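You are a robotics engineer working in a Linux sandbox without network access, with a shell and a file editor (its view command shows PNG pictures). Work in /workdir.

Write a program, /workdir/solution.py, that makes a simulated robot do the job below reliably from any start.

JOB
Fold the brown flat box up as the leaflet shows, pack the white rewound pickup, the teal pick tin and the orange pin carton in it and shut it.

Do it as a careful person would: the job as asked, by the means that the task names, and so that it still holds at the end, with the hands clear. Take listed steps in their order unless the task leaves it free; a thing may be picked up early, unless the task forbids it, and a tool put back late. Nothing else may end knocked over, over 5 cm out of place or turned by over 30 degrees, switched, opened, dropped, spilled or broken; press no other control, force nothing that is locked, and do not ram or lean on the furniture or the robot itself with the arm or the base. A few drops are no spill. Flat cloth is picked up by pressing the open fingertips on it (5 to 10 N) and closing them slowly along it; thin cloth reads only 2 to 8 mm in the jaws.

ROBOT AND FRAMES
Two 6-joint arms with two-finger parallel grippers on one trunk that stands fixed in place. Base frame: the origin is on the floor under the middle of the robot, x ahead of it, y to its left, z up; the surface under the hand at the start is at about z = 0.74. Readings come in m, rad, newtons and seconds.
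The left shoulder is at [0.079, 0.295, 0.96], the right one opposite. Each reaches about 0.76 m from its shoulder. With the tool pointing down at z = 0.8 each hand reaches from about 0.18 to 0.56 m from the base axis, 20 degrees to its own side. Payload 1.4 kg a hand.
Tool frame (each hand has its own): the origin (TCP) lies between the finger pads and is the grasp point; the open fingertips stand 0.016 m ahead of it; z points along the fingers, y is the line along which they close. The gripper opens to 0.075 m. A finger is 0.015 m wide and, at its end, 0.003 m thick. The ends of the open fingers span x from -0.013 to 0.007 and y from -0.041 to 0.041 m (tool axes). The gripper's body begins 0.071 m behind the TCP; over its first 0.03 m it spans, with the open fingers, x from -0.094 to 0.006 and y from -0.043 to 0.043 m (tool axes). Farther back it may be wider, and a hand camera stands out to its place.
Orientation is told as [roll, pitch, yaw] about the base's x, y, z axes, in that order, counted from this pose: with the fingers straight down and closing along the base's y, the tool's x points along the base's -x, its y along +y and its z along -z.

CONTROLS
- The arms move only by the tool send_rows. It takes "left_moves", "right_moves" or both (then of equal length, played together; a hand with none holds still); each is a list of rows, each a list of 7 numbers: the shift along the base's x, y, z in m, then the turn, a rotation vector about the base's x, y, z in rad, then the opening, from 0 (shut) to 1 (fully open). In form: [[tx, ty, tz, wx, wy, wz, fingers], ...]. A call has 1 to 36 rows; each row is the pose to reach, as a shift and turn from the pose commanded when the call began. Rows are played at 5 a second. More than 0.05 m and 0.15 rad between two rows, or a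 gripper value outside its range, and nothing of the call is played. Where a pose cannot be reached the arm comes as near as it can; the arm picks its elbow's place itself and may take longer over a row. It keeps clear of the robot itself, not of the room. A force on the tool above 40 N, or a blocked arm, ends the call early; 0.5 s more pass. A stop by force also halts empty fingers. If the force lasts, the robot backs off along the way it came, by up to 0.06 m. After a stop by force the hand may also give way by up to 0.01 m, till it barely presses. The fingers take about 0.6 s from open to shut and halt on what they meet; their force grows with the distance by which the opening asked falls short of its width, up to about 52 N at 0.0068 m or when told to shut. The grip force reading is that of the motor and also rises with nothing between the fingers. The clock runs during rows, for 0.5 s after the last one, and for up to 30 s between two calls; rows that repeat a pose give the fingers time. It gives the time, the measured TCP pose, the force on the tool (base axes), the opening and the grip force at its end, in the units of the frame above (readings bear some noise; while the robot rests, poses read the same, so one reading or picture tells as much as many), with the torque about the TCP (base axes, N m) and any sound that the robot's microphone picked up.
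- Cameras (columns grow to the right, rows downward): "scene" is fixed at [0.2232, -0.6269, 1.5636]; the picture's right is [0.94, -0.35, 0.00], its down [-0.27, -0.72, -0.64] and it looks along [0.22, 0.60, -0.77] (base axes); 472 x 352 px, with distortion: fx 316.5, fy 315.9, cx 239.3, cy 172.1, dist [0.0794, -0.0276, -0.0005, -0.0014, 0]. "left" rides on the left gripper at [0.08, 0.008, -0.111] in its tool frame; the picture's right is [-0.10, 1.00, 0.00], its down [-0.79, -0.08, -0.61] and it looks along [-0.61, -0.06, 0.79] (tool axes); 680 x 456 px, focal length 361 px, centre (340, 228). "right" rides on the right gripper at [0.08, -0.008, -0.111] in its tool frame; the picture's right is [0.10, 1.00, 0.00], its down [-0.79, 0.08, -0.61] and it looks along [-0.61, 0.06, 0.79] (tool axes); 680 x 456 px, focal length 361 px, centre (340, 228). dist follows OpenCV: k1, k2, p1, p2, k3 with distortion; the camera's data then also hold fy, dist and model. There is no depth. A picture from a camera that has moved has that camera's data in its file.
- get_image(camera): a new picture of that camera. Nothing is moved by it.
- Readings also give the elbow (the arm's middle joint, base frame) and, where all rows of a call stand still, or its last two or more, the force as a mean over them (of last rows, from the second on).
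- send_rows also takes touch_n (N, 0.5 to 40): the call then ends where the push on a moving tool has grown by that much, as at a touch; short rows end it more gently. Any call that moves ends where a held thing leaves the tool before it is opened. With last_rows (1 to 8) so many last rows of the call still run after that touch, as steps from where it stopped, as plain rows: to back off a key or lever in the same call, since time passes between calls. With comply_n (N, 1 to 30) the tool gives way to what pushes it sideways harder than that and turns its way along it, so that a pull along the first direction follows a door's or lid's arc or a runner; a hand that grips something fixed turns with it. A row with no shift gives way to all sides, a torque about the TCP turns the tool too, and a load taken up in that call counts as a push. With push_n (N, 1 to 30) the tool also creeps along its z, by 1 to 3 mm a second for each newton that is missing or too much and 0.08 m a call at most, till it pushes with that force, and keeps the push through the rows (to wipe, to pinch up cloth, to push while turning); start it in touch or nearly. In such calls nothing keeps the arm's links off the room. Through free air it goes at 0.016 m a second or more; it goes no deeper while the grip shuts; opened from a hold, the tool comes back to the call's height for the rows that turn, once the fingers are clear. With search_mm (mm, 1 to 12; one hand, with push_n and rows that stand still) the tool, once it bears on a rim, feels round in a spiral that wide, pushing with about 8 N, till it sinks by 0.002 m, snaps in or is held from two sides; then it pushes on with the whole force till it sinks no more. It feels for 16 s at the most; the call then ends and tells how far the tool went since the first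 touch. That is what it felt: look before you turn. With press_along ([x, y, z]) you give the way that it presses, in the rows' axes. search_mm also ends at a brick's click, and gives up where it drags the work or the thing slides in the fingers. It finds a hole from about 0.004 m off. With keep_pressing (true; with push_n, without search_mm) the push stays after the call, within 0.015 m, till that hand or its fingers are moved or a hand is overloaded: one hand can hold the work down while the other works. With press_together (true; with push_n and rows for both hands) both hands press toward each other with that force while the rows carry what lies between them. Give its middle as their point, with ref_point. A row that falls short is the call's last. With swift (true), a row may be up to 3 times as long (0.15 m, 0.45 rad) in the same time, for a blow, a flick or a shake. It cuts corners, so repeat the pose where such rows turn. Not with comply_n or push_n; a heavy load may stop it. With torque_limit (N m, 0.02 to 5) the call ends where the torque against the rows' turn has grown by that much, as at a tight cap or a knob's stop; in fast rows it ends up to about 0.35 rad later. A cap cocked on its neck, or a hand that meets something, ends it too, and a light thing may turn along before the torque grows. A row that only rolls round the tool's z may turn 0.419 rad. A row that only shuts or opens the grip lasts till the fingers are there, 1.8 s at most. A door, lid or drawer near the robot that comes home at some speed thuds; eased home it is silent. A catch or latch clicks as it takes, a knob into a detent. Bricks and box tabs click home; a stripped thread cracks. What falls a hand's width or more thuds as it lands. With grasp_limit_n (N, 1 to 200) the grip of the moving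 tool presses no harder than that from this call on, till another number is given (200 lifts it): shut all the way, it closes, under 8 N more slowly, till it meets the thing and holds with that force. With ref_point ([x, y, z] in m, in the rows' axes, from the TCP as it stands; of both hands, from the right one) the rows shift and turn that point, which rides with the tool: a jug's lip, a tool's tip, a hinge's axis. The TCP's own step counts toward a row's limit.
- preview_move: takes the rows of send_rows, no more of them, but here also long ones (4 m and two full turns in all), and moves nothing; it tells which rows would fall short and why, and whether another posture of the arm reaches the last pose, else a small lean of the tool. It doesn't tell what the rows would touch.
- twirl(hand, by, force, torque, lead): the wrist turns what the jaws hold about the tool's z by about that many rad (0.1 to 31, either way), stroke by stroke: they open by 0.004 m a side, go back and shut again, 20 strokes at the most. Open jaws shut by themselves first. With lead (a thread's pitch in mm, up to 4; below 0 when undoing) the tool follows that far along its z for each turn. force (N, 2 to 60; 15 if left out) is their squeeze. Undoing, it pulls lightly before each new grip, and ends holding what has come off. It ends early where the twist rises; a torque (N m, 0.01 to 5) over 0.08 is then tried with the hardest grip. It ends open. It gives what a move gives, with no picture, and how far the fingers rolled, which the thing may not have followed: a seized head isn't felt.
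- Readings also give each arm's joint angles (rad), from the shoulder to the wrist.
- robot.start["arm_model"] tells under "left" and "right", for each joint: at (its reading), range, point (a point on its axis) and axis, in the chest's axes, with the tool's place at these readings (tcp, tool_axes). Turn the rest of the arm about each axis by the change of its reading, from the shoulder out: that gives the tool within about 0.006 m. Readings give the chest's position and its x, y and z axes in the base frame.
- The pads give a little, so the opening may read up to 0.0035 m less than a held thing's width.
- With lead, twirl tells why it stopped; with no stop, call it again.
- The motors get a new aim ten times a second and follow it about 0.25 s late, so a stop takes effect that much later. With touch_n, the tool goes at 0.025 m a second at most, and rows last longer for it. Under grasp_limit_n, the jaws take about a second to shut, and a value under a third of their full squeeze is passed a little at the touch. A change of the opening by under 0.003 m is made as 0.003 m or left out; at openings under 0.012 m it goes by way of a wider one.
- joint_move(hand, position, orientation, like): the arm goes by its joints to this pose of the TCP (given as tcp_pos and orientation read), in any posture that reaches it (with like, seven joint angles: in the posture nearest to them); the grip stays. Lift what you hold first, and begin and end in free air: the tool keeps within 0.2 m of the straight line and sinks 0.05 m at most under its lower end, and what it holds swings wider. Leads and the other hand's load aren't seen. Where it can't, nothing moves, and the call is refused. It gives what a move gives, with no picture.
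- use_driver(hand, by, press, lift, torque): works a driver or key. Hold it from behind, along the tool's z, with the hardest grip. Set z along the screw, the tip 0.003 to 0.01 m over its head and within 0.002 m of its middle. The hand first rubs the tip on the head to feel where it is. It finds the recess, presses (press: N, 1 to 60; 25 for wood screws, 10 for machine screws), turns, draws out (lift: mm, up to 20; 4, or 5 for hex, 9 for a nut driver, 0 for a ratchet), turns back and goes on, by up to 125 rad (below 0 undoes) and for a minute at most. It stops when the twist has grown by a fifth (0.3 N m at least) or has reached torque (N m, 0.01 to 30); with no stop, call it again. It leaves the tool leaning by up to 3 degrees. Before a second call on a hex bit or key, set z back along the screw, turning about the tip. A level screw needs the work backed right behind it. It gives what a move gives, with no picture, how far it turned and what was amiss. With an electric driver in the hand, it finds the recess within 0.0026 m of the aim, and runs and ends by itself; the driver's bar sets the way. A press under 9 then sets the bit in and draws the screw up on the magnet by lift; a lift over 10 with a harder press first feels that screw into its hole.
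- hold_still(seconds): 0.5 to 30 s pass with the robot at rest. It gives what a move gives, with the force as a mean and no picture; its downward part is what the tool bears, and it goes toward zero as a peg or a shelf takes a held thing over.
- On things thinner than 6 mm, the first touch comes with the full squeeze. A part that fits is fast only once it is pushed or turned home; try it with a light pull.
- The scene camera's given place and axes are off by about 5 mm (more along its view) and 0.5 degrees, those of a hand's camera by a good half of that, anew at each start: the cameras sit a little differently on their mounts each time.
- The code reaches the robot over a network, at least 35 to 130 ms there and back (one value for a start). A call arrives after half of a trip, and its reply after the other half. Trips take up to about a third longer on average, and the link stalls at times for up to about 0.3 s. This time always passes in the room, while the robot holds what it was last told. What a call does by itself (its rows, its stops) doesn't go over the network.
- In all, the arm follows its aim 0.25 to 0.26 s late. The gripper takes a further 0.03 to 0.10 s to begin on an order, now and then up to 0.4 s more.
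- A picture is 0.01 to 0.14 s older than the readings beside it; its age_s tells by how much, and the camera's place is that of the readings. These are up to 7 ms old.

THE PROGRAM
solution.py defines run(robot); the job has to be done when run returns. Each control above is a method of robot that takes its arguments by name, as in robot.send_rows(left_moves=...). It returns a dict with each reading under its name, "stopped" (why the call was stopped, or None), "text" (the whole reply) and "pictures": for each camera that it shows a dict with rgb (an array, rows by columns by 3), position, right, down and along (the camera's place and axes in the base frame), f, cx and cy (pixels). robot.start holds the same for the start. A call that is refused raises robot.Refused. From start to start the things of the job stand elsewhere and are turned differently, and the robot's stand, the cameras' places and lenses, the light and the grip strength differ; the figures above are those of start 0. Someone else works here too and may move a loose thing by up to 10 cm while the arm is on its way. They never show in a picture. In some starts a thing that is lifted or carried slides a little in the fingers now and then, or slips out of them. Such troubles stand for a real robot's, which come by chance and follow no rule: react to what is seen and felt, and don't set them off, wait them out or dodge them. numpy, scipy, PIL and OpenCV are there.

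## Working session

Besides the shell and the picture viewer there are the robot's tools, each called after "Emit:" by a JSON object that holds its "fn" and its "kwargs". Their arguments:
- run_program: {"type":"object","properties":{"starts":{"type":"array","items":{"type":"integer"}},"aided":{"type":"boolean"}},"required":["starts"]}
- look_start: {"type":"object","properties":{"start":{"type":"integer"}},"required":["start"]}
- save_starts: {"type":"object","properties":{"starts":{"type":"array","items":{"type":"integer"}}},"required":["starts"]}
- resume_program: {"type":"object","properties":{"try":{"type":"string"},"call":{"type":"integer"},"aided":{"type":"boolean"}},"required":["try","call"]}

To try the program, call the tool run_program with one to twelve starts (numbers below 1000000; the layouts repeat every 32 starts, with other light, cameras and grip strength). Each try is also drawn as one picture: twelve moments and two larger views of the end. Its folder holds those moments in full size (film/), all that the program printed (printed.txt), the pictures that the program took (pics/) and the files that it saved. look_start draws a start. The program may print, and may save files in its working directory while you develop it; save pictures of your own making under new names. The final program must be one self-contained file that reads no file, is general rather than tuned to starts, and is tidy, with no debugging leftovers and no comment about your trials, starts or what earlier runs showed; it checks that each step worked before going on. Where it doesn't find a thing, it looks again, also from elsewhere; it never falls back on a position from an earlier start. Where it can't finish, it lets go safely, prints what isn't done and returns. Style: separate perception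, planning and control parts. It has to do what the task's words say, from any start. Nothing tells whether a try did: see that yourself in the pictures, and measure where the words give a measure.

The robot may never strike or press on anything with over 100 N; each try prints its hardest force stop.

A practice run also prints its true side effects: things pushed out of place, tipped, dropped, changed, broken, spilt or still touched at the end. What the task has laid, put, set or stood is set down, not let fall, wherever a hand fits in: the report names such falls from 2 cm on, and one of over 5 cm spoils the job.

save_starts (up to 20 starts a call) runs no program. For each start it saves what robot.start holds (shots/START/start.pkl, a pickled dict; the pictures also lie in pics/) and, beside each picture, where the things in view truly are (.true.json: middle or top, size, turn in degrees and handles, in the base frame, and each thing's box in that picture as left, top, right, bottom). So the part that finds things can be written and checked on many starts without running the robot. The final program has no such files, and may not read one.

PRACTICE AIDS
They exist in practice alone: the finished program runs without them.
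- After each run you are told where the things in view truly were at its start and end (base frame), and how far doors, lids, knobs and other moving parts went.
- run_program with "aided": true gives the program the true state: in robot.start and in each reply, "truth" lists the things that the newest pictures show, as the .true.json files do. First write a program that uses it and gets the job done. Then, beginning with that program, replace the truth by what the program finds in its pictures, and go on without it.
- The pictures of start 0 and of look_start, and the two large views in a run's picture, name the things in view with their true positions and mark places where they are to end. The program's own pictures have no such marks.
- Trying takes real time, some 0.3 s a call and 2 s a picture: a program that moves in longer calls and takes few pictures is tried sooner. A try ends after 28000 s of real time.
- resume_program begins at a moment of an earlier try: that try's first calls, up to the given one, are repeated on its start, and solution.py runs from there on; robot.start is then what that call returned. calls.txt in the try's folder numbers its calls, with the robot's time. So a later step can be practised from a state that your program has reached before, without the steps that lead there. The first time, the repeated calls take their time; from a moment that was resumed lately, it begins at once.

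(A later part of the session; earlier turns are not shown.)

```bash
cd /workdir; cat dev/p4_run.py
```

```text
from p3_job import *  # DEV
# ============================================================================
# The job, step by step
# ============================================================================

ATTEMPTS = 7
SET_TIME = 4.5
FULL_GRIP = 200
ALL_ROUND = np.arange(0, 360, 5)
LATCHED = {"left side": 90, "right side": 90, "left front ear": 90, "right front ear": 90,
           "front": 89.5, "top": 81, "inner": 98}
SPRUNG_OPEN = {"back": 45, "lid": 46}
VIEWS = {"side": (70, 0, 150), "ears": (70, 0, 150), "catch": (70, -60, 165), "roll": (70, -60, 165),
         "wing": (70, 120, 150), "back": (110, 100, 185), "shut": (120, 0, 170)}
FOLDS = {  # step: for each of its folds, the angles that it may have and those at which it is done
    "side": {"{} side": ((0, 120), (78, 112)), "{} front ear": ((-60, 10), (-60, 10)), "{} back ear": ((-60, 10), (-60, 10))},
    "ears": {"{} side": ((60, 112), (82, 112)), "{} front ear": ((-60, 110), (72, 104)), "{} back ear": ((-60, 110), (70, 104))},
    "catch": {"front": ((0, 80), (36, 95))},
    "roll": {"front": ((0, 100), (82, 100)), "top": ((0, 100), (65, 100)), "inner": ((0, 110), (60, 110))},
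    "wing": {"{} wing": ((0, 124), (86, 124))},
    "back": {"back": ((0, 70), (30, 70)), "lid": ((-12, 20), (-20, 32)), "flap": ((0, 100), (52, 100))},
    "shut": {"back": ((20, 92), (80, 100)), "lid": ((-10, 96), (82, 110))},
}


def apart(first, second):
    """How far two poses of the box differ at its ends."""
    return np.linalg.norm(first[:2, 3] - second[:2, 3]) + 0.12 * abs(wrap(yaw_of(first) - yaw_of(second)))


class Job:
    def __init__(self, robot):
        self.rig = Rig(robot)
        self.chains = {hand: arm.chain for hand, arm in self.rig.arms.items()}
        self.box, self.table = None, None
        self.angles, self.last_seen, self.items, self.packed = {}, {}, {}, {}
        self.stages, self.tried = [], defaultdict(list)
        self.latched = False

    def note(self, *args):  # DEV
        pass  # DEV

    def ck(self, *args):  # DEV
        pass  # DEV

    def record(self, *args):  # DEV
        pass  # DEV

    @property
    def layout(self):
        return Layout(self.chains, self.table, self.items)

    def own(self, hand):
        """The box's end that lies at a hand's side; and the other way round."""
        return hand if self.box[0, 1] > 0 else OTHER[hand]

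    # ---- Looking

    def survey(self):
        """Finds the blank, and from close views of it how each arm's true pose differs from its readings."""
        rig = self.rig
        shots = [rig.shot_of(camera, picture) for camera, picture in rig.robot.start["pictures"].items()]
        rig.move(**{hand: [parked(hand)] for hand in HANDS}, step=0.045)
        for _ in range(ATTEMPTS):
            fits = self.view_blank(search_box(shots, on_table(0.4, 0.03, 0.0), {}, 0.26, ALL_ROUND, 0.006))
            self.box = calibrate(rig, [fit for fit in fits if fit.share > 0.6 and fit.count > 50])
            print("fits", [(fit.count, round(fit.share, 2)) for fit in fits])  # DEV
            if self.box is not None:
                break
            shots = [rig.look("scene")] + [fit.shot for fit in fits[-6:]]
        else:
            raise GiveUp("the flat box isn't to be found")
        print("box", self.box[:2, 3] / MM, yaw_of(self.box) / DEG)  # DEV
        shots = [fit.shot for fit in fits]
        for shot in shots:
            shot.camera = rig.arms[shot.hand].true_camera(shot)
        for name in ITEMS:
            if not self.spot(name, shots):
                self.find(name)
        self.table = Table(shots, self.box, self.items)
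        print("items", {name: (place[:2, 3] / MM).round() for name, place in self.items.items()}, self.table.edge)  # DEV

    def view_blank(self, guess):
        """Fits the flat blank to pictures from several postures of each arm."""
        fits = []
        for hand in HANDS:
            for view in survey_views(self.chains[hand], hand, guess[:2, 3]):
                self.rig.move(**{hand: [view]}, step=0.04, rest=1)
                shot = self.rig.look(hand)
                fit = fit_blank(shot, search_box([shot], guess, {}, 0.05, np.arange(-12, 13, 2)))
                if fit.share < 0.6:
                    fit = max(fit, fit_blank(shot, search_box([shot], guess, {}, 0.14, ALL_ROUND, 0.006)), key=BoxFit.merit)
                if fit.share > 0.8:
                    guess = on_table(*fit.box[:2, 3], yaw_of(fit.box))
                fits.append(fit)
            self.rig.move(**{hand: [parked(hand)]}, step=0.04)
        return fits

    def spot(self, name, shots):
        """Notes where an item lies, if the pictures show it within the arms' reach."""
        sightings = [sighting for shot in shots for sighting in sight(shot, name, self.box)
                     if sighting.pose[0, 3] < 0.78 and abs(sighting.pose[1, 3]) < 0.44]
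        if sightings:
            self.items[name] = min(sightings, key=lambda sighting: sighting.doubt).pose
        return bool(sightings)

    def find(self, name):
        """Looks over the table for an item."""
        for point in search_points(self.items.get(name, self.box)[:3, 3]) + [self.box[:3, 3]]:
            hand = min(HANDS, key=lambda hand: np.linalg.norm((point - self.chains[hand].points[0])[:2]))
            self.park(OTHER[hand])
            self.rig.fly({hand: table_view(self.chains[hand], hand, point)}, rest=1)
            if self.spot(name, [self.rig.look(hand)]):
                return
        raise GiveUp(f"the {name} isn't to be found")

    def inspect(self, hand, step, doubts=None):
        """Looks across the box and reads its pose and its folds anew, from another view if the first is poor."""
        doubts = {name: span for name, span in (doubts or {}).items() if not (self.latched and name in LATCHED)}
        loose = [name for name in self.angles if not (self.latched and name in LATCHED)]
        spot, guesses = np.array(VIEWS[step]), [self.last_seen] + [{**self.angles, **SPRUNG_OPEN}] * ("lid" in doubts)
        for looker, shift in ((hand, (0, 0, 0)), (hand, (40, 0, 60)), (OTHER[hand], (20, 0, 40))):
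            if looker != hand:
                self.stand_by(hand)
            view = box_view(self.chains[looker], looker, self.box, spot + shift, OPENING * (step == "shut"))
            self.rig.fly({looker: view}, rest=1, grip=FULL_GRIP)
            shot = self.rig.look(looker)
            fit = read_box(shot, self.box, self.angles, loose, doubts)
            for angles in guesses:
                if fit.share < 0.9 and angles != self.angles:
                    fit = max(fit, read_box(shot, self.box, angles, loose, doubts), key=BoxFit.merit)
            self.record(step, loose, doubts, fit)  # DEV
            if looker != hand:
                self.stand_by(looker)
            if fit.count >= 40 and fit.share >= 0.55:
                break
        else:
            raise GiveUp("the box isn't to be seen")
        self.box = on_table(*fit.box[:2, 3], yaw_of(fit.box))
        self.angles.update({name: fit.angles[name] / DEG for name in doubts})
        self.last_seen = dict(self.angles)
        for name in list(self.items):
            self.spot(name, [shot])
        return shot

    def doubts(self, hand, step):
        """The folds that a step works on, with the angles that they may have."""
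        spans = {name.format(self.own(hand)): span for name, (span, _) in FOLDS[step].items()}
        return {**spans, "lid": (-10, 70)} if step == "back" and self.angles.get("lid", 0) > 20 else spans

    def lacking(self, hand, step):
        """The folds of a step that aren't as they should be."""
        wanted = {name.format(self.own(hand)): span for name, (_, span) in FOLDS[step].items()}
        return [name for name, (low, high) in wanted.items() if not low <= self.angles.get(name, 0) <= high]

    # ---- Getting ready for a step

    def stand_by(self, *hands):
        self.rig.fly({hand: Way(within_reach(self.chains[hand], ready_way(self.box, hand).pose, parked(hand).pose))
                      for hand in hands})

    def park(self, *hands):
        self.rig.fly({hand: parked(hand) for hand in hands})

    def withdraw(self):
        """Lets go of whatever the hands hold or press, and takes them clear of the box."""
        rig = self.rig
        widths = {hand: min(arm.width + 14 * MM, OPENING) if arm.width > 1.5 * MM else 0.0 for hand, arm in rig.arms.items()}
        rig.move(**{hand: [Way(arm.tool, arm.grip * OPENING)] for hand, arm in rig.arms.items()}, strict=False)
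        rig.move(**{hand: [Way(None, widths[hand])] for hand in HANDS}, rest=2, grip=FULL_GRIP, strict=False)
        for hand, arm in rig.arms.items():
            below = TABLE_Z + 0.13 - apply(arm.tool, TIP)[2]
            if below > 0:
                back = backed_off(Way(arm.tool), 25)
                rig.move(**{hand: [back, raised(back, max(below / MM - 20, 0))]}, step=0.015, strict=False)
        self.stand_by(*HANDS)
        rig.settle()

    def sites(self, step, hand):
        print("  eases", step, [(role.site(self.chains, facing(self.box)).ease.tolist(), round(role.costs(self.chains, facing(self.box)[None]).min(), 1)) for role in roles_of(step, hand)])  # DEV
        return [role.site(self.chains, facing(self.box)) for role in roles_of(step, hand)]

    def arrange(self, stages, berth=0.0):
        """Takes the box to where some stages are within reach, with a berth round the items, unless it lies well enough."""
        carriers = [hand for hand in HANDS if 70 < self.angles.get(hand + " side", 0) < 115]
        if carriers and self.box[0, 1] < 0.45:
            self.turn_round(OTHER[carriers[0]])
        layout = Layout(self.chains, self.table, self.items, berth)
        move = layout.best_place(self.box, self.angles, stages, carriers) if carriers else None
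        if move:
            self.stand_by(*HANDS)
            self.carry(*move)

    def carry(self, goal, hand):
        """Draws the box over the mat by a standing side."""
        rig, grip = self.rig, roles_of("carry", hand)[0]
        print("carry", hand, goal[:2, 3] / MM, yaw_of(goal) / DEG)  # DEV
        self.inspect(hand, "side")
        site = grip.site(self.chains, self.box, goal)
        rig.move(**{hand: [carrying_way(site, hand, height, 40) for height in (110, 70, 22)]})
        rig.move(**{hand: [carrying_way(site, hand, 22, 0)]}, rest=3, grip=25)
        self.note("gripped", hand)  # DEV
        sites = [Site(blend(self.box, goal, share), site.ease) for share in np.linspace(0, 1, 7)]
        rig.move(**{hand: [carrying_way(site, hand, 27, 0) for site in sites] + [carrying_way(sites[-1], hand, 22, 0)]},
                 step=0.012, swing=0.06, rest=1)
        self.note("drawn", hand)  # DEV
        rig.move(**{hand: [carrying_way(sites[-1], hand, height, 36) for height in (22, 22, 110)]}, grip=FULL_GRIP)
        self.box = goal
        self.stand_by(hand)

    def turn_round(self, hand):
        """Lifts a blank that lies the wrong way round by its standing side, and sets it down with the lid away."""
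        rig, side = self.rig, SIDE_OF[hand]
        self.park(OTHER[hand])
        self.inspect(hand, "side")
        self.ck("turn")  # DEV
        first, *sites = self.layout.best_turn(self.box, hand)[1]
        rig.move(**{hand: [lifting_way(first, hand, height, 40) for height in (110, 70, 22)]})
        rig.move(**{hand: [lifting_way(first, hand, 22)]}, rest=3, grip=40)
        self.note("gripped", hand)  # DEV
        held = inverse(lifting_way(first, hand, 22).pose) @ self.box
        try:
            rig.move(**{hand: [lifting_way(site, hand, 27) for site in (first, sites[0])]}, step=0.012, retries=0)
            rig.move(**{hand: [lifting_way(sites[0], hand, 22 + Layout.LIFT, 0, Layout.CANT)]}, step=0.012, swing=0.06, retries=0, rest=2)  # DEV
            self.note("lifted", hand)  # DEV
            rig.move(**{hand: [lifting_way(site, hand, 22 + Layout.LIFT, 0, Layout.CANT) for site in sites]},
                     step=0.012, swing=0.06, retries=0)
            self.note("turned", hand)  # DEV
            rig.move(**{hand: [lifting_way(sites[-1], hand, 22)]}, step=0.008, retries=0, rest=1)
        finally:
            place = rig.arms[hand].tool @ held
            self.box = on_table(*place[:2, 3], yaw_of(place))
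        self.note("down", hand)  # DEV
        rig.move(**{hand: [lifting_way(sites[-1], hand, height, 36) for height in (22, 22, 110)]}, grip=FULL_GRIP)
        self.stand_by(hand)

    def approach(self, step, ends, in_doubt):
        """Sees to it that the box lies where a step can be done, and gives the hand for it, which has had a look."""
        steps = self.stages[0][0]
        for _ in range(ATTEMPTS):
            self.arrange([(steps, ends), *self.stages[1:]])
            layout, before = self.layout, self.box
            hand = min(map(self.own, ends), key=lambda hand: layout.step_costs(facing(before)[None], steps, hand)[0])
            self.stand_by(OTHER[hand])
            self.inspect(hand, step, self.doubts(hand, step) if in_doubt else {})
            if apart(before, self.box) < 15 * MM:
                break
        return hand

    # ---- Folding

    def touch_mat(self, hand, panel, hold):
        """Sets the fingertips down beside a panel. Its site takes on the height at which this hand finds the mat.

        Gives the height that they have in it, which is below zero where the panel overhangs the table.
        """
        rig, arm = self.rig, self.rig.arms[hand]
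        touch = [panel.sliding(11, -2, 0, down) for down in (0, 9, 9, 3)]
        rig.move(**{hand: [panel.sliding(11, 100), panel.sliding(11, 12)], hold.hand: [hold.over(100), hold.over(12)]})
        rig.move(**{hand: touch, hold.hand: hold.set_down()[2:]}, step=0.008)
        self.note("touch", hand)  # DEV
        height = panel.tip(arm)[2]
        if height > 7:
            raise Setback("the fingertips came down on something")
        if apply(panel.site.box, panel.tip(arm) * MM)[0] < self.table.edge + 4 * MM:
            return height
        if height < -3:
            rig.move(**{hand: [raised(way, height) for way in touch[1:]]})
            self.note("touch2", hand)  # DEV
        panel.site = panel.site.lifted(panel.tip(arm)[2])
        return 0.0

    def meet_edge(self, hand, panel, hold):
        """Slides the fingertips over the mat against a flat panel's edge.

        Friction may leave them high on the edge, so they ease off and press down once more before they bite.
        """
        rig, arm = self.rig, self.rig.arms[hand]
        height, press = self.touch_mat(hand, panel, hold), panel.PRESS
        counter = hold.down(-0.5 * press * panel.inward[:2])
        rig.move(**{hand: [panel.sliding(11, height, 0, 0.15 * press), panel.sliding(5, height, 3, 0.23 * press),
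                           panel.sliding(0, height, press, 0.38 * press)], hold.hand: [hold.down()] * 2 + [counter]}, step=0.005)
        self.note("push", hand)  # DEV
        for down in (0.15 * press, -1, -4):
< truncated lines 285-422 >
...ride(height, 0), front.astride(height, 34), front.astride(height, 34), front.astride(70, 34)]},
                 grip=FULL_GRIP)
        self.note("front", hand)  # DEV
        if self.latched:
            rig.move(**{hand: [front.on_top(z) for z in (70, 70, 55, 45)] + [front.on_top(46, 22)]}, rest=2)
            self.note("seating", hand)  # DEV
            rig.move(**{hand: [front.on_top(46)]})
        rig.move(**{hand: [front.on_top(100)]})
        self.note("seated", hand)  # DEV

    def fold_back(self, hand):
        """Creases the back wall's foot and the lid's flap, while the other hand holds the front wall."""
        if self.angles.get("lid", 0) > 32:
            self.flatten_lid(hand)
        rig, holder, held = self.rig, OTHER[hand], self.sites("back", hand)[1]
        rig.move(**{holder: [clamp_way(held, holder, 100, 30), clamp_way(held, holder, 16, 30)]})
        rig.move(**{holder: [clamp_way(held, holder, 16, 0)]}, rest=2)
        rig.move(**{holder: [clamp_way(held, holder, 16, 0, 8)]})
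        if "back" in self.lacking(hand, "back"):
            self.raise_back(hand, Lid(Site(self.box), hand))
            self.inspect(hand, "back", {"back": FOLDS["back"]["back"][0]})
        if "back" not in self.lacking(hand, "back"):
            self.crease_flap(hand, Lid(Site(self.box), hand))
        rig.move(**{holder: [clamp_way(held, holder, 16, width) for width in (0, 30, 30)] + [clamp_way(held, holder, 100, 30)]})
        self.stand_by(holder)

    def raise_back(self, hand, lid):
        rig, first = self.rig, self.angles.get("back", 0)
        rig.move(**{hand: [raised(lid.by_wing(first, 34), 80), lid.by_wing(first, 34)]})
        rig.move(**{hand: [lid.by_wing(first, 0)]}, rest=3, grip=14)
        self.note("wing held", hand)  # DEV
        rig.move(**{hand: [lid.by_wing(angle, 0, 3) for angle in steps(first + 6, 102, 6)]})
        self.note("up", hand)  # DEV
        rig.wait(SET_TIME)
        rig.move(**{hand: [lid.by_wing(angle, 0) for angle in steps(95, 62, 8)]})
        rig.move(**{hand: [lid.by_wing(62, 30), lid.by_wing(62, 30), lid.by_wing(62, 30, out=60)]}, grip=FULL_GRIP)
        self.note("let go", hand)  # DEV
        self.angles.update(back=46, lid=0)

    def crease_flap(self, hand, lid, peak=120):
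        rig, back, bend = self.rig, self.angles["back"], self.angles.get("lid", 0)
        upright, rest = 90 - back - bend, 0.57 * peak
        rig.move(**{hand: [lid.by_flap(back, bend, upright + 20, 54, 70), lid.by_flap(back, bend, upright, 54, 45),
                           lid.by_flap(back, bend, upright, 54)]})
        rig.move(**{hand: [lid.by_flap(back, bend, upright, 0)]}, rest=3)
        self.note("pinched", hand)  # DEV
        rig.move(**{hand: [lid.by_flap(np.interp(angle, [upright, peak], [back, back - 10]), bend, angle, 0)
                           for angle in steps(upright + 10, peak, 10)]})
        self.note("peak", hand)  # DEV
        rig.wait(3)
        rig.move(**{hand: [lid.by_flap(back, bend, rest, width) for width in (0, 20, 20)] + [lid.by_flap(back, bend, rest, 20, 60)]})
        self.note("flap", hand)  # DEV
        self.angles.update(back=back - 4, flap=rest)

    # ---- Packing

    def plan_packing(self, name):
        others = {other: place for other, place in self.items.items() if other != name}
        packing = Packing(Layout(self.chains, self.table, others), self.box, self.angles, name, self.items[name], self.packed)
        plan = packing.plan()
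        if plan is None:
            raise Blocked("no hand can take it from where it lies")
        return packing, *plan

    def pack(self, name):
        """Sets an item down in the box. One that has fallen in is taken up again for that, if a hand fits."""
        for attempt in range(ATTEMPTS):
            try:
                if attempt:
                    self.find(name)
                self.ck(f"{name}_{attempt}")  # DEV
                self.pick_and_put(name)
            except Blocked as trouble:
                print(f"{name}: {trouble}")
                if not over_floor(self.box, self.items[name][:3, 3]):
                    self.arrange(self.stages, berth=(attempt + 1) * 25 * MM)
            except Setback as trouble:
                print(f"{name}: {trouble}")
                self.note("setback", *HANDS)  # DEV
                self.withdraw()
                continue
            print("  in box", name, (inverse(self.box) @ self.items[name])[:2, 3] / MM)  # DEV
            if out_of_the_way(name, inverse(self.box) @ self.items[name]):
                self.packed[name] = inverse(self.box) @ self.items.pop(name)
                return
        raise GiveUp(f"the {name} can't be packed")

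    def pick_and_put(self, name):
        rig = self.rig
        packing, hand, width, pick, put, route = self.plan_packing(name)
        self.park(OTHER[hand])
        self.stand_by(hand)
        view = raised(backed_off(Way(pick), 95), 15).pose
        rig.fly({hand: Way(within_reach(self.chains[hand], view, parked(hand).pose), OPENING)}, rest=1)
        before = self.items[name]
        if not self.spot(name, [rig.look(hand)]) or np.linalg.norm((self.items[name] - before)[:2, 3]) > 25 * MM:
            raise Setback("it isn't where it was")
        print(name, hand, (self.items[name] - before)[:2, 3] / MM)  # DEV
        packing, hand, width, pick, put, route = self.plan_packing(name)
        arm, wide = rig.arms[hand], min(width + packing.pick_play, OPENING)
        rig.move(**{hand: [raised(Way(pick, wide), 70), raised(Way(pick, wide), 20)]})
        rig.move(**{hand: [Way(pick, wide)]}, step=0.008, rest=1)
        rig.move(**{hand: [Way(pick, 0.0)]}, rest=4, grip=18)
        self.note("picked", hand)  # DEV
        if not -5 * MM < arm.width - width < 3 * MM:
            raise Setback("the jaws didn't shut on it as they should")
        try:
            rig.move(**{hand: [Way(tool, 0.0) for tool in route]}, retries=0, rest=1)
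            self.note("over", hand)  # DEV
            rig.move(**{hand: [raised(Way(put, 0.0), 12)]}, step=0.015, retries=0)
        except Setback:
            self.put_back(hand, name, pick, route)
            raise
        rig.move(**{hand: [Way(put, 0.0, -2 * Z)]}, step=0.006, retries=0, rest=1)
        self.note("put", hand)  # DEV
        loose = Way(put, arm.width + packing.PUT_PLAY + 2 * MM)
        rig.move(**{hand: [loose, loose, loose, raised(loose, 25), raised(loose, 90)]}, step=0.02)
        self.items[name] = packing.slot
        if not self.spot(name, [self.inspect(hand, "side")]):
            self.find(name)
        self.note("packed", hand)  # DEV

    def put_back(self, hand, name, pick, route):
        """Sets an item that is still in the jaws down where it was. One that has slipped out is looked for below them."""
        rig, arm = self.rig, self.rig.arms[hand]
        rig.wait(1)
        if arm.width < 10 * MM:
            self.items[name] = on_table(*apply(arm.tool, TIP)[:2], 0.0)
            return
        rig.settle()
        passed = min(range(len(route)), key=lambda index: np.linalg.norm((route[index] - arm.tool)[:2, 3]))
        rig.move(**{hand: [Way(tool, 0.0) for tool in (*route[passed::-1], pick)]}, step=0.015, retries=0, strict=False)

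    # ---- Shutting

    def hold_corner(self, hand):
        """The other hand presses on the box's front corner."""
        corner = Hold(self.sites("shut", hand)[1], OTHER[hand], "shut")
        self.rig.move(**{corner.hand: corner.set_down()})
        self.note("held", corner.hand)  # DEV
        if not corner.bears(self.rig.arms[corner.hand]):
            raise Setback("the holding fingers missed the box's corner")
        return corner

    def shut(self, hand):
        rig, lid, corner = self.rig, Lid(Site(self.box), hand), self.hold_corner(hand)
        back, bend, flap = self.angles["back"], self.angles["lid"], self.angles["flap"]
        start = lid.pushed_over(back, bend, flap, gap=14)
        upright = min(bend + (90 - back) * (0.25 if bend < 10 else 0.55), 56)
        rig.move(**{hand: [backed_off(start, 70), start]})
        rig.move(**{hand: [lid.pushed_over(angle, np.interp(angle, [back, 90], [bend, upright]), flap,
                                           np.interp(angle, [back, 90], [0, 2.3])) for angle in steps(back, 90, 7)],
                    corner.hand: [corner.down(), corner.down(), corner.down((0, 2))]})
        self.note("upright", hand, corner.hand)  # DEV
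        rig.move(**{hand: [lid.pushed_over(90, angle, flap, 2.3) for angle in steps(upright, 56, 6)],
                    corner.hand: [corner.down((0, 2))] * 3 + [corner.down()]}, rest=1)
        self.note("over", hand, corner.hand)  # DEV
        self.ck("over")  # DEV
        if not corner.bears(rig.arms[corner.hand]):
            raise Setback("the holding fingers slid off the box's corner")
        self.tuck(hand, lid, corner)
        self.stand_by(corner.hand)
        self.angles.update(back=88, lid=94)

    def flatten_lid(self, hand):
        """Takes the crease out of a lid that has sprung open again, since it would close before the back wall is up."""
        rig, lid, corner = self.rig, Lid(Site(self.box), hand), self.hold_corner(hand)
        back, bend, flap = self.angles["back"], self.angles["lid"], self.angles["flap"]
        start = lid.pushed_back(back, bend, flap, gap=14)
        rig.move(**{hand: [backed_off(start, 60), start]
                    + [lid.pushed_back(back * share, bend * share, flap, 2) for share in steps(1, 0, 0.1)]
                    + [lid.pushed_back(0, 0, flap, 6)]})
        self.note("flat", hand)  # DEV
        rig.wait(SET_TIME)
        back_up = [lid.pushed_back(angle, angle, flap, gap=angle / 2) for angle in steps(0, 18, 6)]
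        rig.move(**{hand: back_up + [backed_off(back_up[-1], 70)]})
        rig.move(**{corner.hand: corner.lift_off(10, 50)})
        self.stand_by(corner.hand)
        self.note("let go", hand)  # DEV
        self.angles.update(back=8, lid=10)
        self.inspect(hand, "back")

    def tuck(self, hand, lid, corner):
        """Bends the flap in with one fingertip till it is over the inside, lowers it there and presses the lid."""
        rig, arm = self.rig, self.rig.arms[hand]
        angle, spot = lid.touched(arm)
        rest, inward = self.angles["flap"], 1.5
        rig.move(**{hand: [lid.tucking(spot, angle, flap, np.interp(flap, [rest, 118], [-1.4, inward]))
                           for flap in steps(rest - 4, 118, 7)]}, step=0.01, grip=20)
        for lid_angle in (angle, 64, 68, 72, 76):
            self.note(f"bent {lid.lag(arm):.1f} {inward:.1f}", hand)  # DEV
            if lid_angle == 64:
                rig.move(**{corner.hand: corner.lift_off(10, 50)})
            inward = np.clip(inward + 0.2 * lid.lag(arm), -2, 5)
            rig.move(**{hand: [lid.tucking(spot, lid_angle, 118, inward)]})
        self.note(f"dipped {lid.lag(arm):.1f}", hand)  # DEV
        width = arm.grip * OPENING / MM
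        rig.move(**{hand: [lid.pressed(spot, lid_angle, tilt, width + wider, (0, -4))
                           for lid_angle, tilt, wider in ((77, 18, 5), (79, 10, 11), (82, 3, 17))]}, step=0.01, swing=0.06)
        self.note("peeled", hand)  # DEV
        rig.move(**{hand: [lid.pressed(spot, 86, -3, 62, (0, -4)), lid.pressed(spot, 90, -7, 62, (0, -10))]}, step=0.01)
        self.note("pressed", hand)  # DEV
        rig.wait(SET_TIME + 1)
        rest = lid.pressed(spot, 90, -7, 62)
        rig.move(**{hand: [rest, raised(rest, 12), raised(rest, 70)]}, step=0.01)
        self.note("shut", hand)  # DEV

    # ---- The whole job

    def begin(self):
        self.survey()
        first = self.own(self.layout.first_hand(self.box))
        self.stages = [(("side",), (first,)), (("side",), (OTHER[first],)),
                       *[(("front ear", "back ear"), (hand,)) for hand in HANDS], (("catch",), HANDS), (("roll",), HANDS),
                       *[(("wing",), (hand,)) for hand in HANDS], (("back",), HANDS), (("shut",), HANDS)]

    def next_stage(self):
        """Does the first stage that is left and looks whether it worked; if not, it stays first.

        Where either hand may do it, the other one takes over after three tries.
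        """
        stage = (first, *_), ends = self.stages[0]
        step, tried, hand = "ears" if first == "front ear" else first, self.tried[stage], None
        if len(tried) >= ATTEMPTS:
            raise GiveUp(f"the step '{step}' fails")
        if len(tried) >= 3:
            ends = (min(ends, key=tried.count),)
        try:
            for name in Packing.PLACES if step == "shut" else ():
                if name not in self.packed:
                    self.pack(name)
            hand = self.approach(step, ends, in_doubt=bool(tried))
            if not tried or self.lacking(hand, step):
                if self.undone_before(step):
                    self.stages.insert(0, ((self.undone_before(step),), HANDS))
                    return
                print(step, hand, len(tried))  # DEV
                self.ck(f"{step}{len(self.stages)}_{len(tried)}")  # DEV
                self.ACTIONS[step](self, hand)
                self.inspect(hand, step, self.doubts(hand, step))
            if self.lacking(hand, step):
                print(f"{step}: not yet as it should be: {', '.join(self.lacking(hand, step))}")
            else:
                self.stages.pop(0)
        except Setback as trouble:
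            print(f"{step}: {trouble}")
            self.note("setback", *HANDS)  # DEV
            self.withdraw()
        tried.append(hand)

    def undone_before(self, step):
        """The earlier step that a failed try at this one has undone, if any."""
        front, back, lid = (self.angles.get(name, 0) for name in ("front", "back", "lid"))
        if step == "roll" and front < 28:
            return "catch"
        if step == "shut" and back < 75 and (back < 26 or lid > 32):
            return "back"
        return None

    ACTIONS = {"side": lambda job, hand: job.fold_flap(hand, "side"), "ears": turn_ears, "catch": lift_front,
               "roll": roll_front, "wing": lambda job, hand: job.fold_flap(hand, "wing"), "back": fold_back, "shut": shut}

    def left_to_do(self):
        steps = [steps[0] for steps, _ in self.stages] if self.box is not None else ["all"]
        return ", ".join(steps + [f"pack the {name}" for name in ITEMS if name not in self.packed])

    def finish(self):
        """Takes the hands clear of everything."""
        if self.box is not None:
            self.withdraw()
        self.rig.move(**{hand: [parked(hand)] for hand in HANDS}, step=0.04, strict=False)


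def run(robot):
    job = Job(robot)
    try:
        job.begin()
        while job.stages:
            job.next_stage()
        print("The box is folded, packed and shut.")
    except (GiveUp, Setback, robot.Refused) as trouble:
        print(f"Giving up: {trouble}. Not done: {job.left_to_do()}.")
    job.finish()
```

```bash
cd /workdir; sed -n 283,424p dev/p4_run.py
```

```text
        self.note("push", hand)  # DEV
        for down in (0.15 * press, -1, -4):
            if panel.gap(arm) > 3:
                rig.move(**{hand: [panel.sliding(0, height, press, down)]})
                self.note("eased", hand)  # DEV
        if abs(panel.gap(arm)) > 7:
            raise Setback("the fingertips didn't meet the edge")
        rig.move(**{hand: [panel.sliding(0, height, *effort) for effort in ((2, 1), (2, 9), (press, 9), (press, 3))]})
        self.note("bite", hand)  # DEV
        if abs(panel.gap(arm)) > 7:
            raise Setback("the fingertips rode over the edge")

    def catch_flap(self, hand, flap):
        """Lifts a flat panel by the friction on its edge. Gives the angle at which it will rest."""
        rig, arm = self.rig, self.rig.arms[hand]
        start, aim = flap.place_of(arm), 0.0
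        for _ in range(3):
            short = flap.CATCH - flap.turned(start, arm)
            if short > 2:
                rig.move(**{hand: [flap.caught(start, angle) for angle in steps(aim, aim + short + 3, 6)]}, rest=3)
                aim += short + 3
                self.note(f"caught {aim:.0f} {flap.turned(start, arm):.0f}", hand)  # DEV
        if not 30 < flap.turned(start, arm) < 80:
            raise Setback("the fingertips lost the edge")
        return 0.47 * flap.turned(start, arm)

    def fold_flap(self, hand, kind):
        """Creases a flat side or wing far past upright, so that it springs back to upright."""
        site, held, at_edge = self.sites(kind, hand)
        rig, flat, hold, end = self.rig, Flap(at_edge, hand, kind), Hold(held, OTHER[hand], kind), self.own(hand)
        rest = self.angles.get(f"{end} {kind}", 0)
        if rest < 12:
            self.meet_edge(hand, flat, hold)
            rest = self.catch_flap(hand, flat)
        else:
            self.touch_mat(hand, flat, hold)
        flap = Flap(Site(flat.site.box, site.ease), hand, kind)
        rig.move(**{hand: [flat.sliding(11, 0.6 * flat.depth), *flap.hook_and_turn(rest)], hold.hand: [hold.down()]}, step=0.012)
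        self.note("peak", hand)  # DEV
        rig.wait(SET_TIME)
        rig.move(**{hand: flap.let_back()})
        rig.move(**{hold.hand: [hold.over(2), hold.over(85)]})
        self.stand_by(hold.hand)
        self.angles[f"{end} {kind}"] = 0.58 * flap.peak
        if kind == "side":
            self.angles.update({end + " front ear": -42, end + " back ear": -42})

    def turn_ears(self, hand):
        rig, side, lacking = self.rig, SIDE_OF[hand], self.lacking(hand, "ears")
        if hand + " front ear" in lacking:
            site, held = self.sites("front ear", hand)
            hold, angle = Hold(held, OTHER[hand], "front ear"), self.angles[hand + " front ear"]
            rig.move(**{hand: [site.way((side * 125, -70, 100))], hold.hand: hold.set_down()})
            if angle < 14:
                self.ear_stroke(site, hand, "front first", angle - 12, 72, 10)
            self.ear_stroke(site, hand, "front second", max(angle - 12, 2), 148, 70)
            rig.move(**{hand: [site.way((side * 125, 0, 85))], hold.hand: [hold.over(2), hold.over(70)]})
        site, held = self.sites("back ear", hand)
        hold = Hold(held, OTHER[hand], "back ear")
        rig.move(**{hand: [site.way((side * 125, 0, 85))], hold.hand: hold.set_down()})
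        if hand + " back ear" in lacking:
            self.ear_stroke(site, hand, "back", self.angles[hand + " back ear"] - 12, 143, 60)
        nudge = [site.against(hand + " side", {hand + " side": angle}, (side * 128, 0), 0, (side * 20, 0), push)
                 for angle, push in ((70, 0), (94, 1.5))]
        rig.move(**{hand: [raised(nudge[0], 45), *nudge, nudge[1], nudge[0], raised(nudge[0], 50)]}, step=0.02)
        rig.move(**{hold.hand: [hold.over(2), hold.over(85)]})
        self.stand_by(hold.hand)
        self.angles.update({hand + " side": 90, hand + " front ear": 86, hand + " back ear": 84})

    def ear_stroke(self, site, hand, stroke, first, peak, last):
        start = ear_way(site, hand, stroke, first)
        self.rig.move(**{hand: [raised(start, 50), start] + [ear_way(site, hand, stroke, angle, 1.4)
                                                              for angle in steps(first + 10, peak, 14)]})
        self.note(stroke, hand)  # DEV
        if peak > 90:
            self.rig.wait(SET_TIME - 1)
        back = [ear_way(site, hand, stroke, angle) for angle in steps(peak - 15, last, 20)]
        self.rig.move(**{hand: back + [raised(back[-1], 50)]})

    def lift_front(self, hand):
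        """Raises the front wall, its top and the inner wall as one, so that they stay about half way up."""
        site, held = self.sites("catch", hand)
        rig, arm, front, hold = self.rig, self.rig.arms[hand], Front(site, hand), Hold(held, OTHER[hand], "catch")
        first = self.angles.get("front", 0)
        if first < 7:
            self.meet_edge(hand, front, hold)
            first, up = 0, front.tip(arm)[2]
        else:
            up = -5
            start = front.caught(first, up, 0, 12)
            rig.move(**{hand: [raised(start, 80), start], hold.hand: hold.set_down()})
            rig.move(**{hand: [front.caught(first, up, 0, 2), front.caught(first, up)],
                        hold.hand: [hold.down(-0.5 * front.PRESS * front.inward[:2])]}, step=0.008)
        self.note("hooked", hand)  # DEV
        rig.move(**{hand: [front.caught(angle, up) for angle in (*steps(first, first + 15, 3), *steps(first + 21, 86, 6))]})
        self.note("up", hand)  # DEV
        if abs(front.gap(arm)) > 12:
            raise Setback("the finger lost the inner wall's edge")
        rig.wait(SET_TIME - 1)
        away = front.caught(48, up, 0, 14)
        rig.move(**{hand: [front.caught(angle, up, 5) for angle in (74, 62, 48)] + [front.caught(48, up, 0), away, raised(away, 70)],
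                    hold.hand: [hold.down()]})
        rig.move(**{hold.hand: [hold.over(2), hold.over(90)]})
        self.stand_by(hold.hand)
        self.angles["front"] = 46

    def roll_front(self, hand):
        site, held = self.sites("roll", hand)
        rig, side, front, hold = self.rig, SIDE_OF[hand], Front(site, hand), Hold(held, OTHER[hand], "roll")
        first = min(self.angles["front"] - 6, 40)
        start = front.pushed_up(first)
        rig.move(**{hand: [raised(start, 85), start], hold.hand: hold.set_down()})
        rig.move(**{hand: [front.pushed_up(angle, np.interp(angle, [40, 75], [0, 2.5])) for angle in steps(first + 7, 88, 8)]
                    + [front.rolled(roll, 5) for roll in steps(10, 50, 10)]
                    + [front.rolled(roll, 6, 6) for roll in steps(60, 100, 10)]})
        self.note("rolled", hand)  # DEV
        rig.move(**{hold.hand: [hold.over(2), hold.over(15), hold.over(55, (-side * 20, 14)), hold.over(80, (-side * 90, 24))]})
        rig.move(**{hand: [front.rolled(roll, 7, 2) for roll in steps(110, 130, 10)]})
        self.note("r130", hand)  # DEV
        self.ck("r130")  # DEV
        self.latch_front(hand, front)
        self.stand_by(hold.hand)
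        self.angles.update(LATCHED)

    def latch_front(self, hand, front):
        """The jaws squeeze the tabs over their slots, then ease off while pressing down so that the tabs drop in."""
        rig, arm = self.rig, self.rig.arms[hand]
        rig.move(**{hand: [front.rolled(roll, 2, -2) for roll in steps(140, 160, 10)]})
        height, rig.heard = front.site.tip_of(arm)[2], []
        for _ in range(6):
            rig.move(**{hand: [front.astride(height + 2, 14), front.astride(height + 6, 0)]}, rest=4, grip=FULL_GRIP)
            heard = list(rig.heard); self.note("squeeze", hand); rig.heard = heard  # DEV
            for grip in (22, 15, 10) if arm.width < 10 * MM else ():
                if rig.clicks < 2:
                    rig.move(**{hand: [front.astride(height, 0, 20)]}, rest=3, grip=grip)
                    heard = list(rig.heard); self.note(f"latch {grip}", hand); rig.heard = heard  # DEV
            if rig.clicks >= 2:
                break
        self.latched = rig.clicks >= 2
        rig.move(**{hand: [front.astride(height, 0), front.astride(height, 34), front.astride(height, 34), front.astride(70, 34)]},
                 grip=FULL_GRIP)
        self.note("front", hand)  # DEV
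```

```bash
cd /workdir; sed -n 1,345p dev/p3_job.py
```

```text
from p2_ctl import *  # DEV
# ============================================================================
# Planning: hand paths in the box's frame, in mm, degrees and newtons
# ============================================================================

SIDE_OF = {"left": -1, "right": 1}
OTHER = {"left": "right", "right": "left"}
SHUT_FINGERS = finger_edges()
UPRIGHT = 91.0


def cos_sin(degrees):
    return np.cos(degrees * DEG), np.sin(degrees * DEG)


def parked(hand):
    side = SIDE_OF[hand]
    return Way(hand_pose((0.29, -side * 0.32, 0.94), side * 0.3), 0.0)


def within_reach(chain, view, resort):
    """The pose nearest to a view, on the way to a comfortable one, that the arm reaches."""
    poses = [blend(view, resort, share) for share in np.arange(0, 1.01, 0.05)]
    return poses[int(np.argmax(chain.slack(np.array(poses)) > 0.015))]


def survey_views(chain, hand, centre):
    """Views of the blank and of the table round it, in postures that differ in every joint."""
    out = -SIDE_OF[hand]
    x, y = np.clip(centre[0], 0.35, 0.47), centre[1]
    views = [hand_pose((x - 0.07, y + out * 0.03, 0.92)),
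             hand_pose((x - 0.06, y + out * 0.03, 0.87), -out * 0.3, (-0.35, 0)),
             hand_pose((x - 0.04, y - out * 0.04, 0.87), out * 0.7, (0, out * 0.3)),
             hand_pose((x - 0.03, y + out * 0.10, 0.89), -out * 0.9, (0, out * 0.15)),
             hand_pose((x + 0.03, y + out * 0.08, 0.89), -out * 1.5),
             hand_pose((x - 0.10, y + out * 0.19, 0.92), -out * 0.1, (0.3, 0))]
    return [Way(within_reach(chain, view, hand_pose((0.33, out * 0.2, 0.9))), OPENING) for view in views]


def box_view(chain, hand, box, spot, width=0.0):
    """A view across the box from the hand's own side, with the fingertips at a spot (mm)."""
    out = -SIDE_OF[hand]
    tip = apply(box, np.array(spot) * MM * (-out * np.sign(-box[1, 0]), 1, 1))
    view = hand_pose(tip, wrap(yaw_of(box) + np.pi / 2, np.pi) - out * np.pi / 2)
    return Way(within_reach(chain, view, hand_pose((0.34, out * 0.15, tip[2]), -out * 1.0)), width)


def search_points(last):
    """Where to look for an item, beginning round the place where it was last seen."""
    ring = last + np.array([(0, 0, 0), (-0.09, 0, 0), (0, 0.1, 0), (0, -0.1, 0)])
    grid = [np.array([x, y, TABLE_Z]) for x, y in product((0.25, 0.42), (-0.3, -0.12, 0.12, 0.3))]
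    return [*ring, *sorted(grid, key=lambda point: np.linalg.norm(point - last))]


def table_view(chain, hand, point):
    """A view of the table round a point."""
    outward = unit((point - chain.points[0]) * (1, 1, 0))
    view = hand_pose((*(point - 0.015 * outward)[:2], TABLE_Z + 0.18), np.arctan2(outward[1], outward[0]))
    resort = hand_pose((*(chain.points[0] + 0.33 * outward)[:2], TABLE_Z + 0.18), yaw_of(view) + np.pi, -0.2 * outward[:2])
    return Way(within_reach(chain, view, resort), OPENING)


class Site:
    """The box's place, with an extra lean of the hand and a shift toward the lid that ease the reach."""

    def __init__(self, box, ease=(0.0, 0.0, 0.0)):
        self.box, self.ease = box, np.array(ease, float)

    def way(self, tip, heading=0.0, lean=(0.0, 0.0), effort=(0.0, 0.0, 0.0), width=0.0, finger=0.0, tilt=0.0):
        """A waypoint for a fingertip. At heading 0 the fingers' slanted edges face the lid.

        After its lean, the hand's top is tilted toward the box's front.
        """
        tip = (tip + self.ease[2] * Y) * MM
        hand = about(tip, tilt * DEG * X) @ hand_pose(tip, (heading + 90) * DEG, (self.ease[:2] + lean) * DEG, finger * MM)
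        return Way(self.box @ hand, width * MM, self.box[:3, :3] @ np.array(effort, float))

    def lifted(self, height):
        return Site(pose(height * MM * Z) @ self.box, self.ease)

    def tip_of(self, arm, finger=0.0):
        return apply(inverse(self.box) @ arm.tool, TIP + finger * MM * Y) / MM

    def against(self, name, angles, spot, heading=0.0, lean=(0.0, 0.0), push=0.0, gap=0.0):
        """The shut fingers on a panel's outer face, with their tips over a spot of the flat blank."""
        frame = panel_frames({key: angle * DEG for key, angle in angles.items()})[name]
        tip, inward = apply(frame, np.array([*spot, 0.0]) * MM) / MM, frame[:3, 2]
        fingers = apply(self.way(tip, heading, lean).pose, SHUT_FINGERS)
        shift = min(outer_gap(name, self.box @ frame, fingers) / MM, 0.0) - gap
        return self.way(tip + shift * inward, heading, lean, push * inward)


def raised(way, height):
    return Way(pose(height * MM * Z) @ way.pose, way.width, way.effort)


def steps(first, last, size):
    return np.linspace(first, last, int(round(abs(last - first) / size)) + 1)


class Hold:
    """The other hand's shut fingers, which press the box on the mat and lean away from the working hand."""

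    SPOTS = {  # step: spot, force, heading, lean outward and forward
        "side": ((50, 0, 2), 17, 0, (20, 0)),
        "front ear": ((55, 140, 2), 12, 0, (20, -10)),
        "back ear": ((55, -10, 2), 12, 0, (20, 0)),
        "catch": ((30, 2, 2), 17, 30, (28, 0)),
        "roll": ((40, 16, 2), 16, 32, (25, 0)),
        "wing": ((50, 150, 2), 17, 0, (20, -22)),
        "shut": ((84, -49, 47), 14, -56, (37, -10)),
    }

    def __init__(self, site, hand, step):
        (x, y, self.level), self.force, heading, lean = self.SPOTS[step]
        side = SIDE_OF[hand]
        self.site, self.hand, self.spot = site, hand, np.array([side * x, y])
        self.heading, self.lean = side * heading, (side * lean[0], lean[1])

    def over(self, height, shift=(0.0, 0.0)):
        return self.site.way((*(self.spot + shift), height), self.heading, self.lean)

    def down(self, counter=(0.0, 0.0)):
        return self.site.way((*self.spot, self.level), self.heading, self.lean, (*counter, -self.force))

    def set_down(self):
        """They touch before they press, since the told pose of a pressing hand lies aside of its true one."""
        return [self.over(100), self.over(self.level + 10), self.over(self.level - 2), self.down()]

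    def lift_off(self, *outward):
        side = SIDE_OF[self.hand]
        return [self.over(self.level)] + [self.over(self.level + 1.2 * shift, (side * shift, 0)) for shift in outward]

    def bears(self, arm):
        return self.site.tip_of(arm)[2] > self.level - 14


class Flap:
    """A side or a wing that lies flat, to be folded up and over by one hand's shut fingers."""

    KINDS = {  # hinge, depth, the crease's moment, the peak angle, the usual lean
        "side": ((96.5, 0), 43.4, 180, 160, 0),
        "wing": ((92, 166), 35.5, 210, 166, -22),
    }
    PRESS, CATCH = 13.0, 38.0

    def __init__(self, site, hand, kind):
        hinge, self.depth, self.moment, self.peak, lean = self.KINDS[kind]
        self.site, self.lean = site, np.array([0, lean])
        self.hinge, self.inward = np.array([SIDE_OF[hand] * hinge[0], hinge[1], 1.5]), -SIDE_OF[hand] * X

    def way(self, ahead, up, lean=0.0, effort=(0.0, 0.0)):
        return self.site.way(self.hinge + ahead * self.inward + up * Z, 0.0, self.lean - lean * self.inward[:2],
                             effort[0] * self.inward + effort[1] * Z)

    def tip(self, arm):
        return self.site.tip_of(arm)

    def place_of(self, arm):
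        offset = self.tip(arm) - self.hinge
        return offset @ self.inward, offset[2]

    def gap(self, arm):
        """How far the fingertips are short of where they would be if they pressed on the flat panel's edge."""
        return 3.5 - self.depth - self.place_of(arm)[0]

    def sliding(self, gap, up, press=0.0, down=0.0):
        """The upright fingers beside the flat panel's edge."""
        return self.way(3.5 - self.depth - gap, up - 1.5, 0, (press, -down))

    def caught(self, start, angle):
        """The free edge sticks to the fingertips by friction and goes with them along its arc."""
        c, s = cos_sin(angle)
        lift, press = self.moment / self.depth * min(1.0, angle / 20), self.PRESS - 1
        return self.way(start[0] + self.depth * (1 - c), start[1] + self.depth * s, 0,
                        (press * c + lift * s, lift * c - press * s))

    def turned(self, start, arm):
        """The angle by which the fingertips have gone round the hinge."""
        ahead, up = np.subtract(self.place_of(arm), start)
        return np.arctan2(up, self.depth - ahead) / DEG

    def on_edge(self, angle, share, lean=28.0):
        """The free edge rests on the leaning fingers' face, pressed toward the hinge so that it doesn't slip."""
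        (c, s), (lean_c, lean_s) = cos_sin(angle), cos_sin(lean)
        above_tip = np.interp(angle, [30, 60], [9, 15])
        half, lift = 2.5 + 0.16 * above_tip, share * self.moment / self.depth
        press = share * np.interp(angle, [20, 65], [6, 0])
        return self.way(-self.depth * c - 1.5 * s + above_tip * lean_s - half * lean_c,
                        self.depth * s - 1.5 * c - above_tip * lean_c - half * lean_s,
                        lean, (lift * s + press * c, lift * c - press * s))

    def on_face(self, angle, push=0.0):
        """The fingertips push on the outer face."""
        c, s = cos_sin(angle)
        lean, radius = np.interp(angle, [80, 110], [28, 10]), self.depth - np.interp(angle, [110, 150], [15, 10])
        stand_off = 1.5 + 2.5 * abs(cos_sin(angle + lean - 90)[0])
        return self.way(-radius * c - stand_off * s, radius * s - stand_off * c, lean, (push * s, push * c))

    def hook_and_turn(self, rest):
        """Gets under the edge of a panel that rests at an angle, and takes it far past upright.

        The crease resists fully only from about twice that angle on.
        """
        def share(angle):
            return np.interp(angle, [35, 60], [0.85, 0.65]) * np.clip((angle - rest) / (0.9 * rest), 0, 1)

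        push = self.moment / (self.depth - 8)
        return ([self.sliding(11, 0.6 * self.depth), self.way(-self.depth - 10, 4, 28), self.on_edge(17, 0)]
                + [self.on_edge(angle, share(angle)) for angle in steps(21, 75, 6)]
                + [self.on_face(angle, share(angle) * push) for angle in steps(80, 130, 12)]
                + [self.on_face(angle, np.interp(angle, [130, self.peak], [share(130) * push, 14]))
                   for angle in steps(135, self.peak, 6)])

    def let_back(self):
        return [self.on_face(angle) for angle in steps(self.peak - 10, 70, 20)] + [self.way(-25, 75, 20)]


def ear_way(site, hand, stroke, angle, push=0.0):
    """The shut fingers low on a standing ear, leaning away from it so that they don't tilt the side.

    The wrist can't follow a front ear in one go, so that takes a first and a second stroke.
    """
    side, end = SIDE_OF[hand], stroke.split()[0]
    if end == "back":
        heading, lean = 0.0, (side * np.interp(angle, [60, 120], [24, -4]), 0.0)
    else:
        c, s = cos_sin(max(angle, 0))
        heading = -side * np.clip(angle, 0, 40) if stroke == "front first" else side * min(180 - angle, 130)
        slope = 20 if stroke == "front first" else np.interp(angle, [2, 20, 50, 90], [35, 30, 18, 14])
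        along = 0 if stroke == "front first" else np.interp(angle, [2, 24, 60, 110], [0, 14, 14, 0])
        lean = (side * (slope * c + along * s), along * c - slope * s)
    return site.against(f"{hand} {end} ear", {f"{hand} side": 88, f"{hand} {end} ear": angle},
                        (side * 108, 91 if end == "back" else -92), heading, lean, push)


class Front:
    """The front wall with its top and the inner wall, which are raised together and then rolled in."""

    HINGE, MOMENT, RADIUS = -56.6, 330.0, 75.0
    PRESS, JAWS = 7.0, 72.0

    def __init__(self, site, hand):
        self.site, self.side = site, SIDE_OF[hand]
        self.inward = -self.side * X

    def by_edge(self, angle, gap, up, effort):
        """The pad of the outer finger faces the inner wall's side edge, so much above it.

        The hand is nearly upright for the first bite; after that it is canted so that the other finger stays off the card.
        """
        (c, s), cant = cos_sin(angle), np.interp(angle, [2, 12], [6, 17]) - min(up, 0)
        tip = (self.side * (91.7 + gap - 0.33 * effort[0]), self.HINGE - 6 - self.RADIUS * c + up * s, self.RADIUS * s + up * c)
        return self.site.way(tip, -self.side * (3 + cant * s), (self.side * cant * c, 0),
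                             np.array(effort) * (-self.side, 1, 1), self.JAWS, -self.side * self.JAWS / 2)

    def tip(self, arm):
        return self.site.tip_of(arm, -self.side * self.JAWS / 2)

    def gap(self, arm):
        """How far that pad is short of where it would be if it pressed on the edge."""
        return self.side * self.tip(arm)[0] - 87.0

    def sliding(self, gap, up, press=0.0, down=0.0):
        return raised(self.by_edge(0, gap, 0, (press, 0, -down)), up)

    def caught(self, angle, up, press=PRESS, away=0.0):
        """The edge sticks to the pad and goes with it along its arc."""
        c, s = cos_sin(angle)
        lift = 0.8 * self.MOMENT / self.RADIUS * min(1.0, angle / 14) * (press > 0)
        return self.by_edge(angle, away, up, (press, lift * s, lift * c))

    def behind(self, y, z, effort=(0.0, 0.0), width=0.0):
        """The jaws across the wall, with the tip of the finger that is nearer to the lid at a point."""
        return self.site.way((self.side * 36, y, z), self.side * 90, (self.side * 20, 0), (0, *effort), width,
                             -self.side * width / 2)

    def pushed_up(self, angle, push=0.0):
        c, s = cos_sin(angle)
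        return self.behind(self.HINGE - 91 * c - 1.5 * s - 4.7, 91 * s - 1.5 * c - 12, (push * s, push * c))

    def rolled(self, roll, push, slack=None):
        """A fingertip on the inner wall's face. With slack, the other finger is that far from the front wall."""
        top = min(max(roll / 2, roll - 12), 90)
        frame = panel_frames({"front": 91 * DEG, "top": top * DEG, "inner": (roll - top) * DEG})["inner"]
        _, y, z = apply(frame, np.array([0, -139.5, 0]) * MM) / MM
        y -= 2.5 * np.clip((100 - roll) / 20, 0, 1)
        effort = push * frame[1:3, 2] * (np.clip((90 - roll) / 30, 0, 1), 1)
        return self.behind(y, z, effort, 0.0 if slack is None else max(0.0, y + 58.1 + slack))

    def astride(self, z, width, down_force=0.0):
        return self.behind(-53.2 + width / 2, z, (0, -down_force), width)

    def on_top(self, z, down_force=0.0):
        """The shut fingertips aslant across the finished wall's top."""
        return self.site.way((self.side * 30, -52, z), self.side * 50, (self.side * 8, 0), (0, 0, -down_force))


def clamp_way(site, hand, height, width, down_force=0.0):
    """The jaws across the finished front wall, near the hand's own end of it."""
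    side = SIDE_OF[hand]
    return site.way((side * 62, -53.2, height), side * 90, (side * 28, 0), (0, 0, -down_force), width)


def carrying_way(site, hand, height, width):
    """The jaws across the standing side that is at the hand's own end of the box."""
    return site.way((SIDE_OF[hand] * 96.5, 8, height), width=width)


def lifting_way(site, hand, height, width=0.0, cant=0.0):
    """The same for a box that lies the wrong way round, canted by as much as the crease gives under its weight."""
    return site.way((-SIDE_OF[hand] * 96.5, 8, height), 180, (-SIDE_OF[hand] * cant, 0), width=width)


def facing(box):
    """The box's pose, turned half round if its lid points toward the robot. Floor and sides are alike in both."""
    return box if box[0, 1] > 0 else box @ pose(rotation=turn(np.pi * Z))


def ready_way(box, hand):
    """Beside the box and well above it, from where the hand can go to any step."""
    return Site(facing(box)).way((SIDE_OF[hand] * 190, -20, 125), 0, (SIDE_OF[hand] * 15, -8))


def folded(name, point, **angles):
    """Where a point of the flat blank goes when the given folds are made."""
    return apply(panel_frames({key: angle * DEG for key, angle in angles.items()})[name], np.array(point) * MM) / MM


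def backed_off(way, distance):
    return Way(way.pose @ pose(-distance * MM * Z), way.width, way.effort)


class Lid:
    """The back wall with the lid and its flap."""

    def __init__(self, site, hand):
        self.site, self.side = site, SIDE_OF[hand]

    def by_wing(self, angle, width, lift=0.0, out=0.0):
        """The jaws across a standing wing, which pivots in them while it is carried round the back wall's foot."""
        c, s = cos_sin(angle)
        return backed_off(self.site.way(folded("lid", (self.side * 88, 165, 17), back=angle), 0, (-self.side * 8, 0),
                                        (0, -lift * s, lift * c), width, tilt=20 + 0.4 * angle), out)
```

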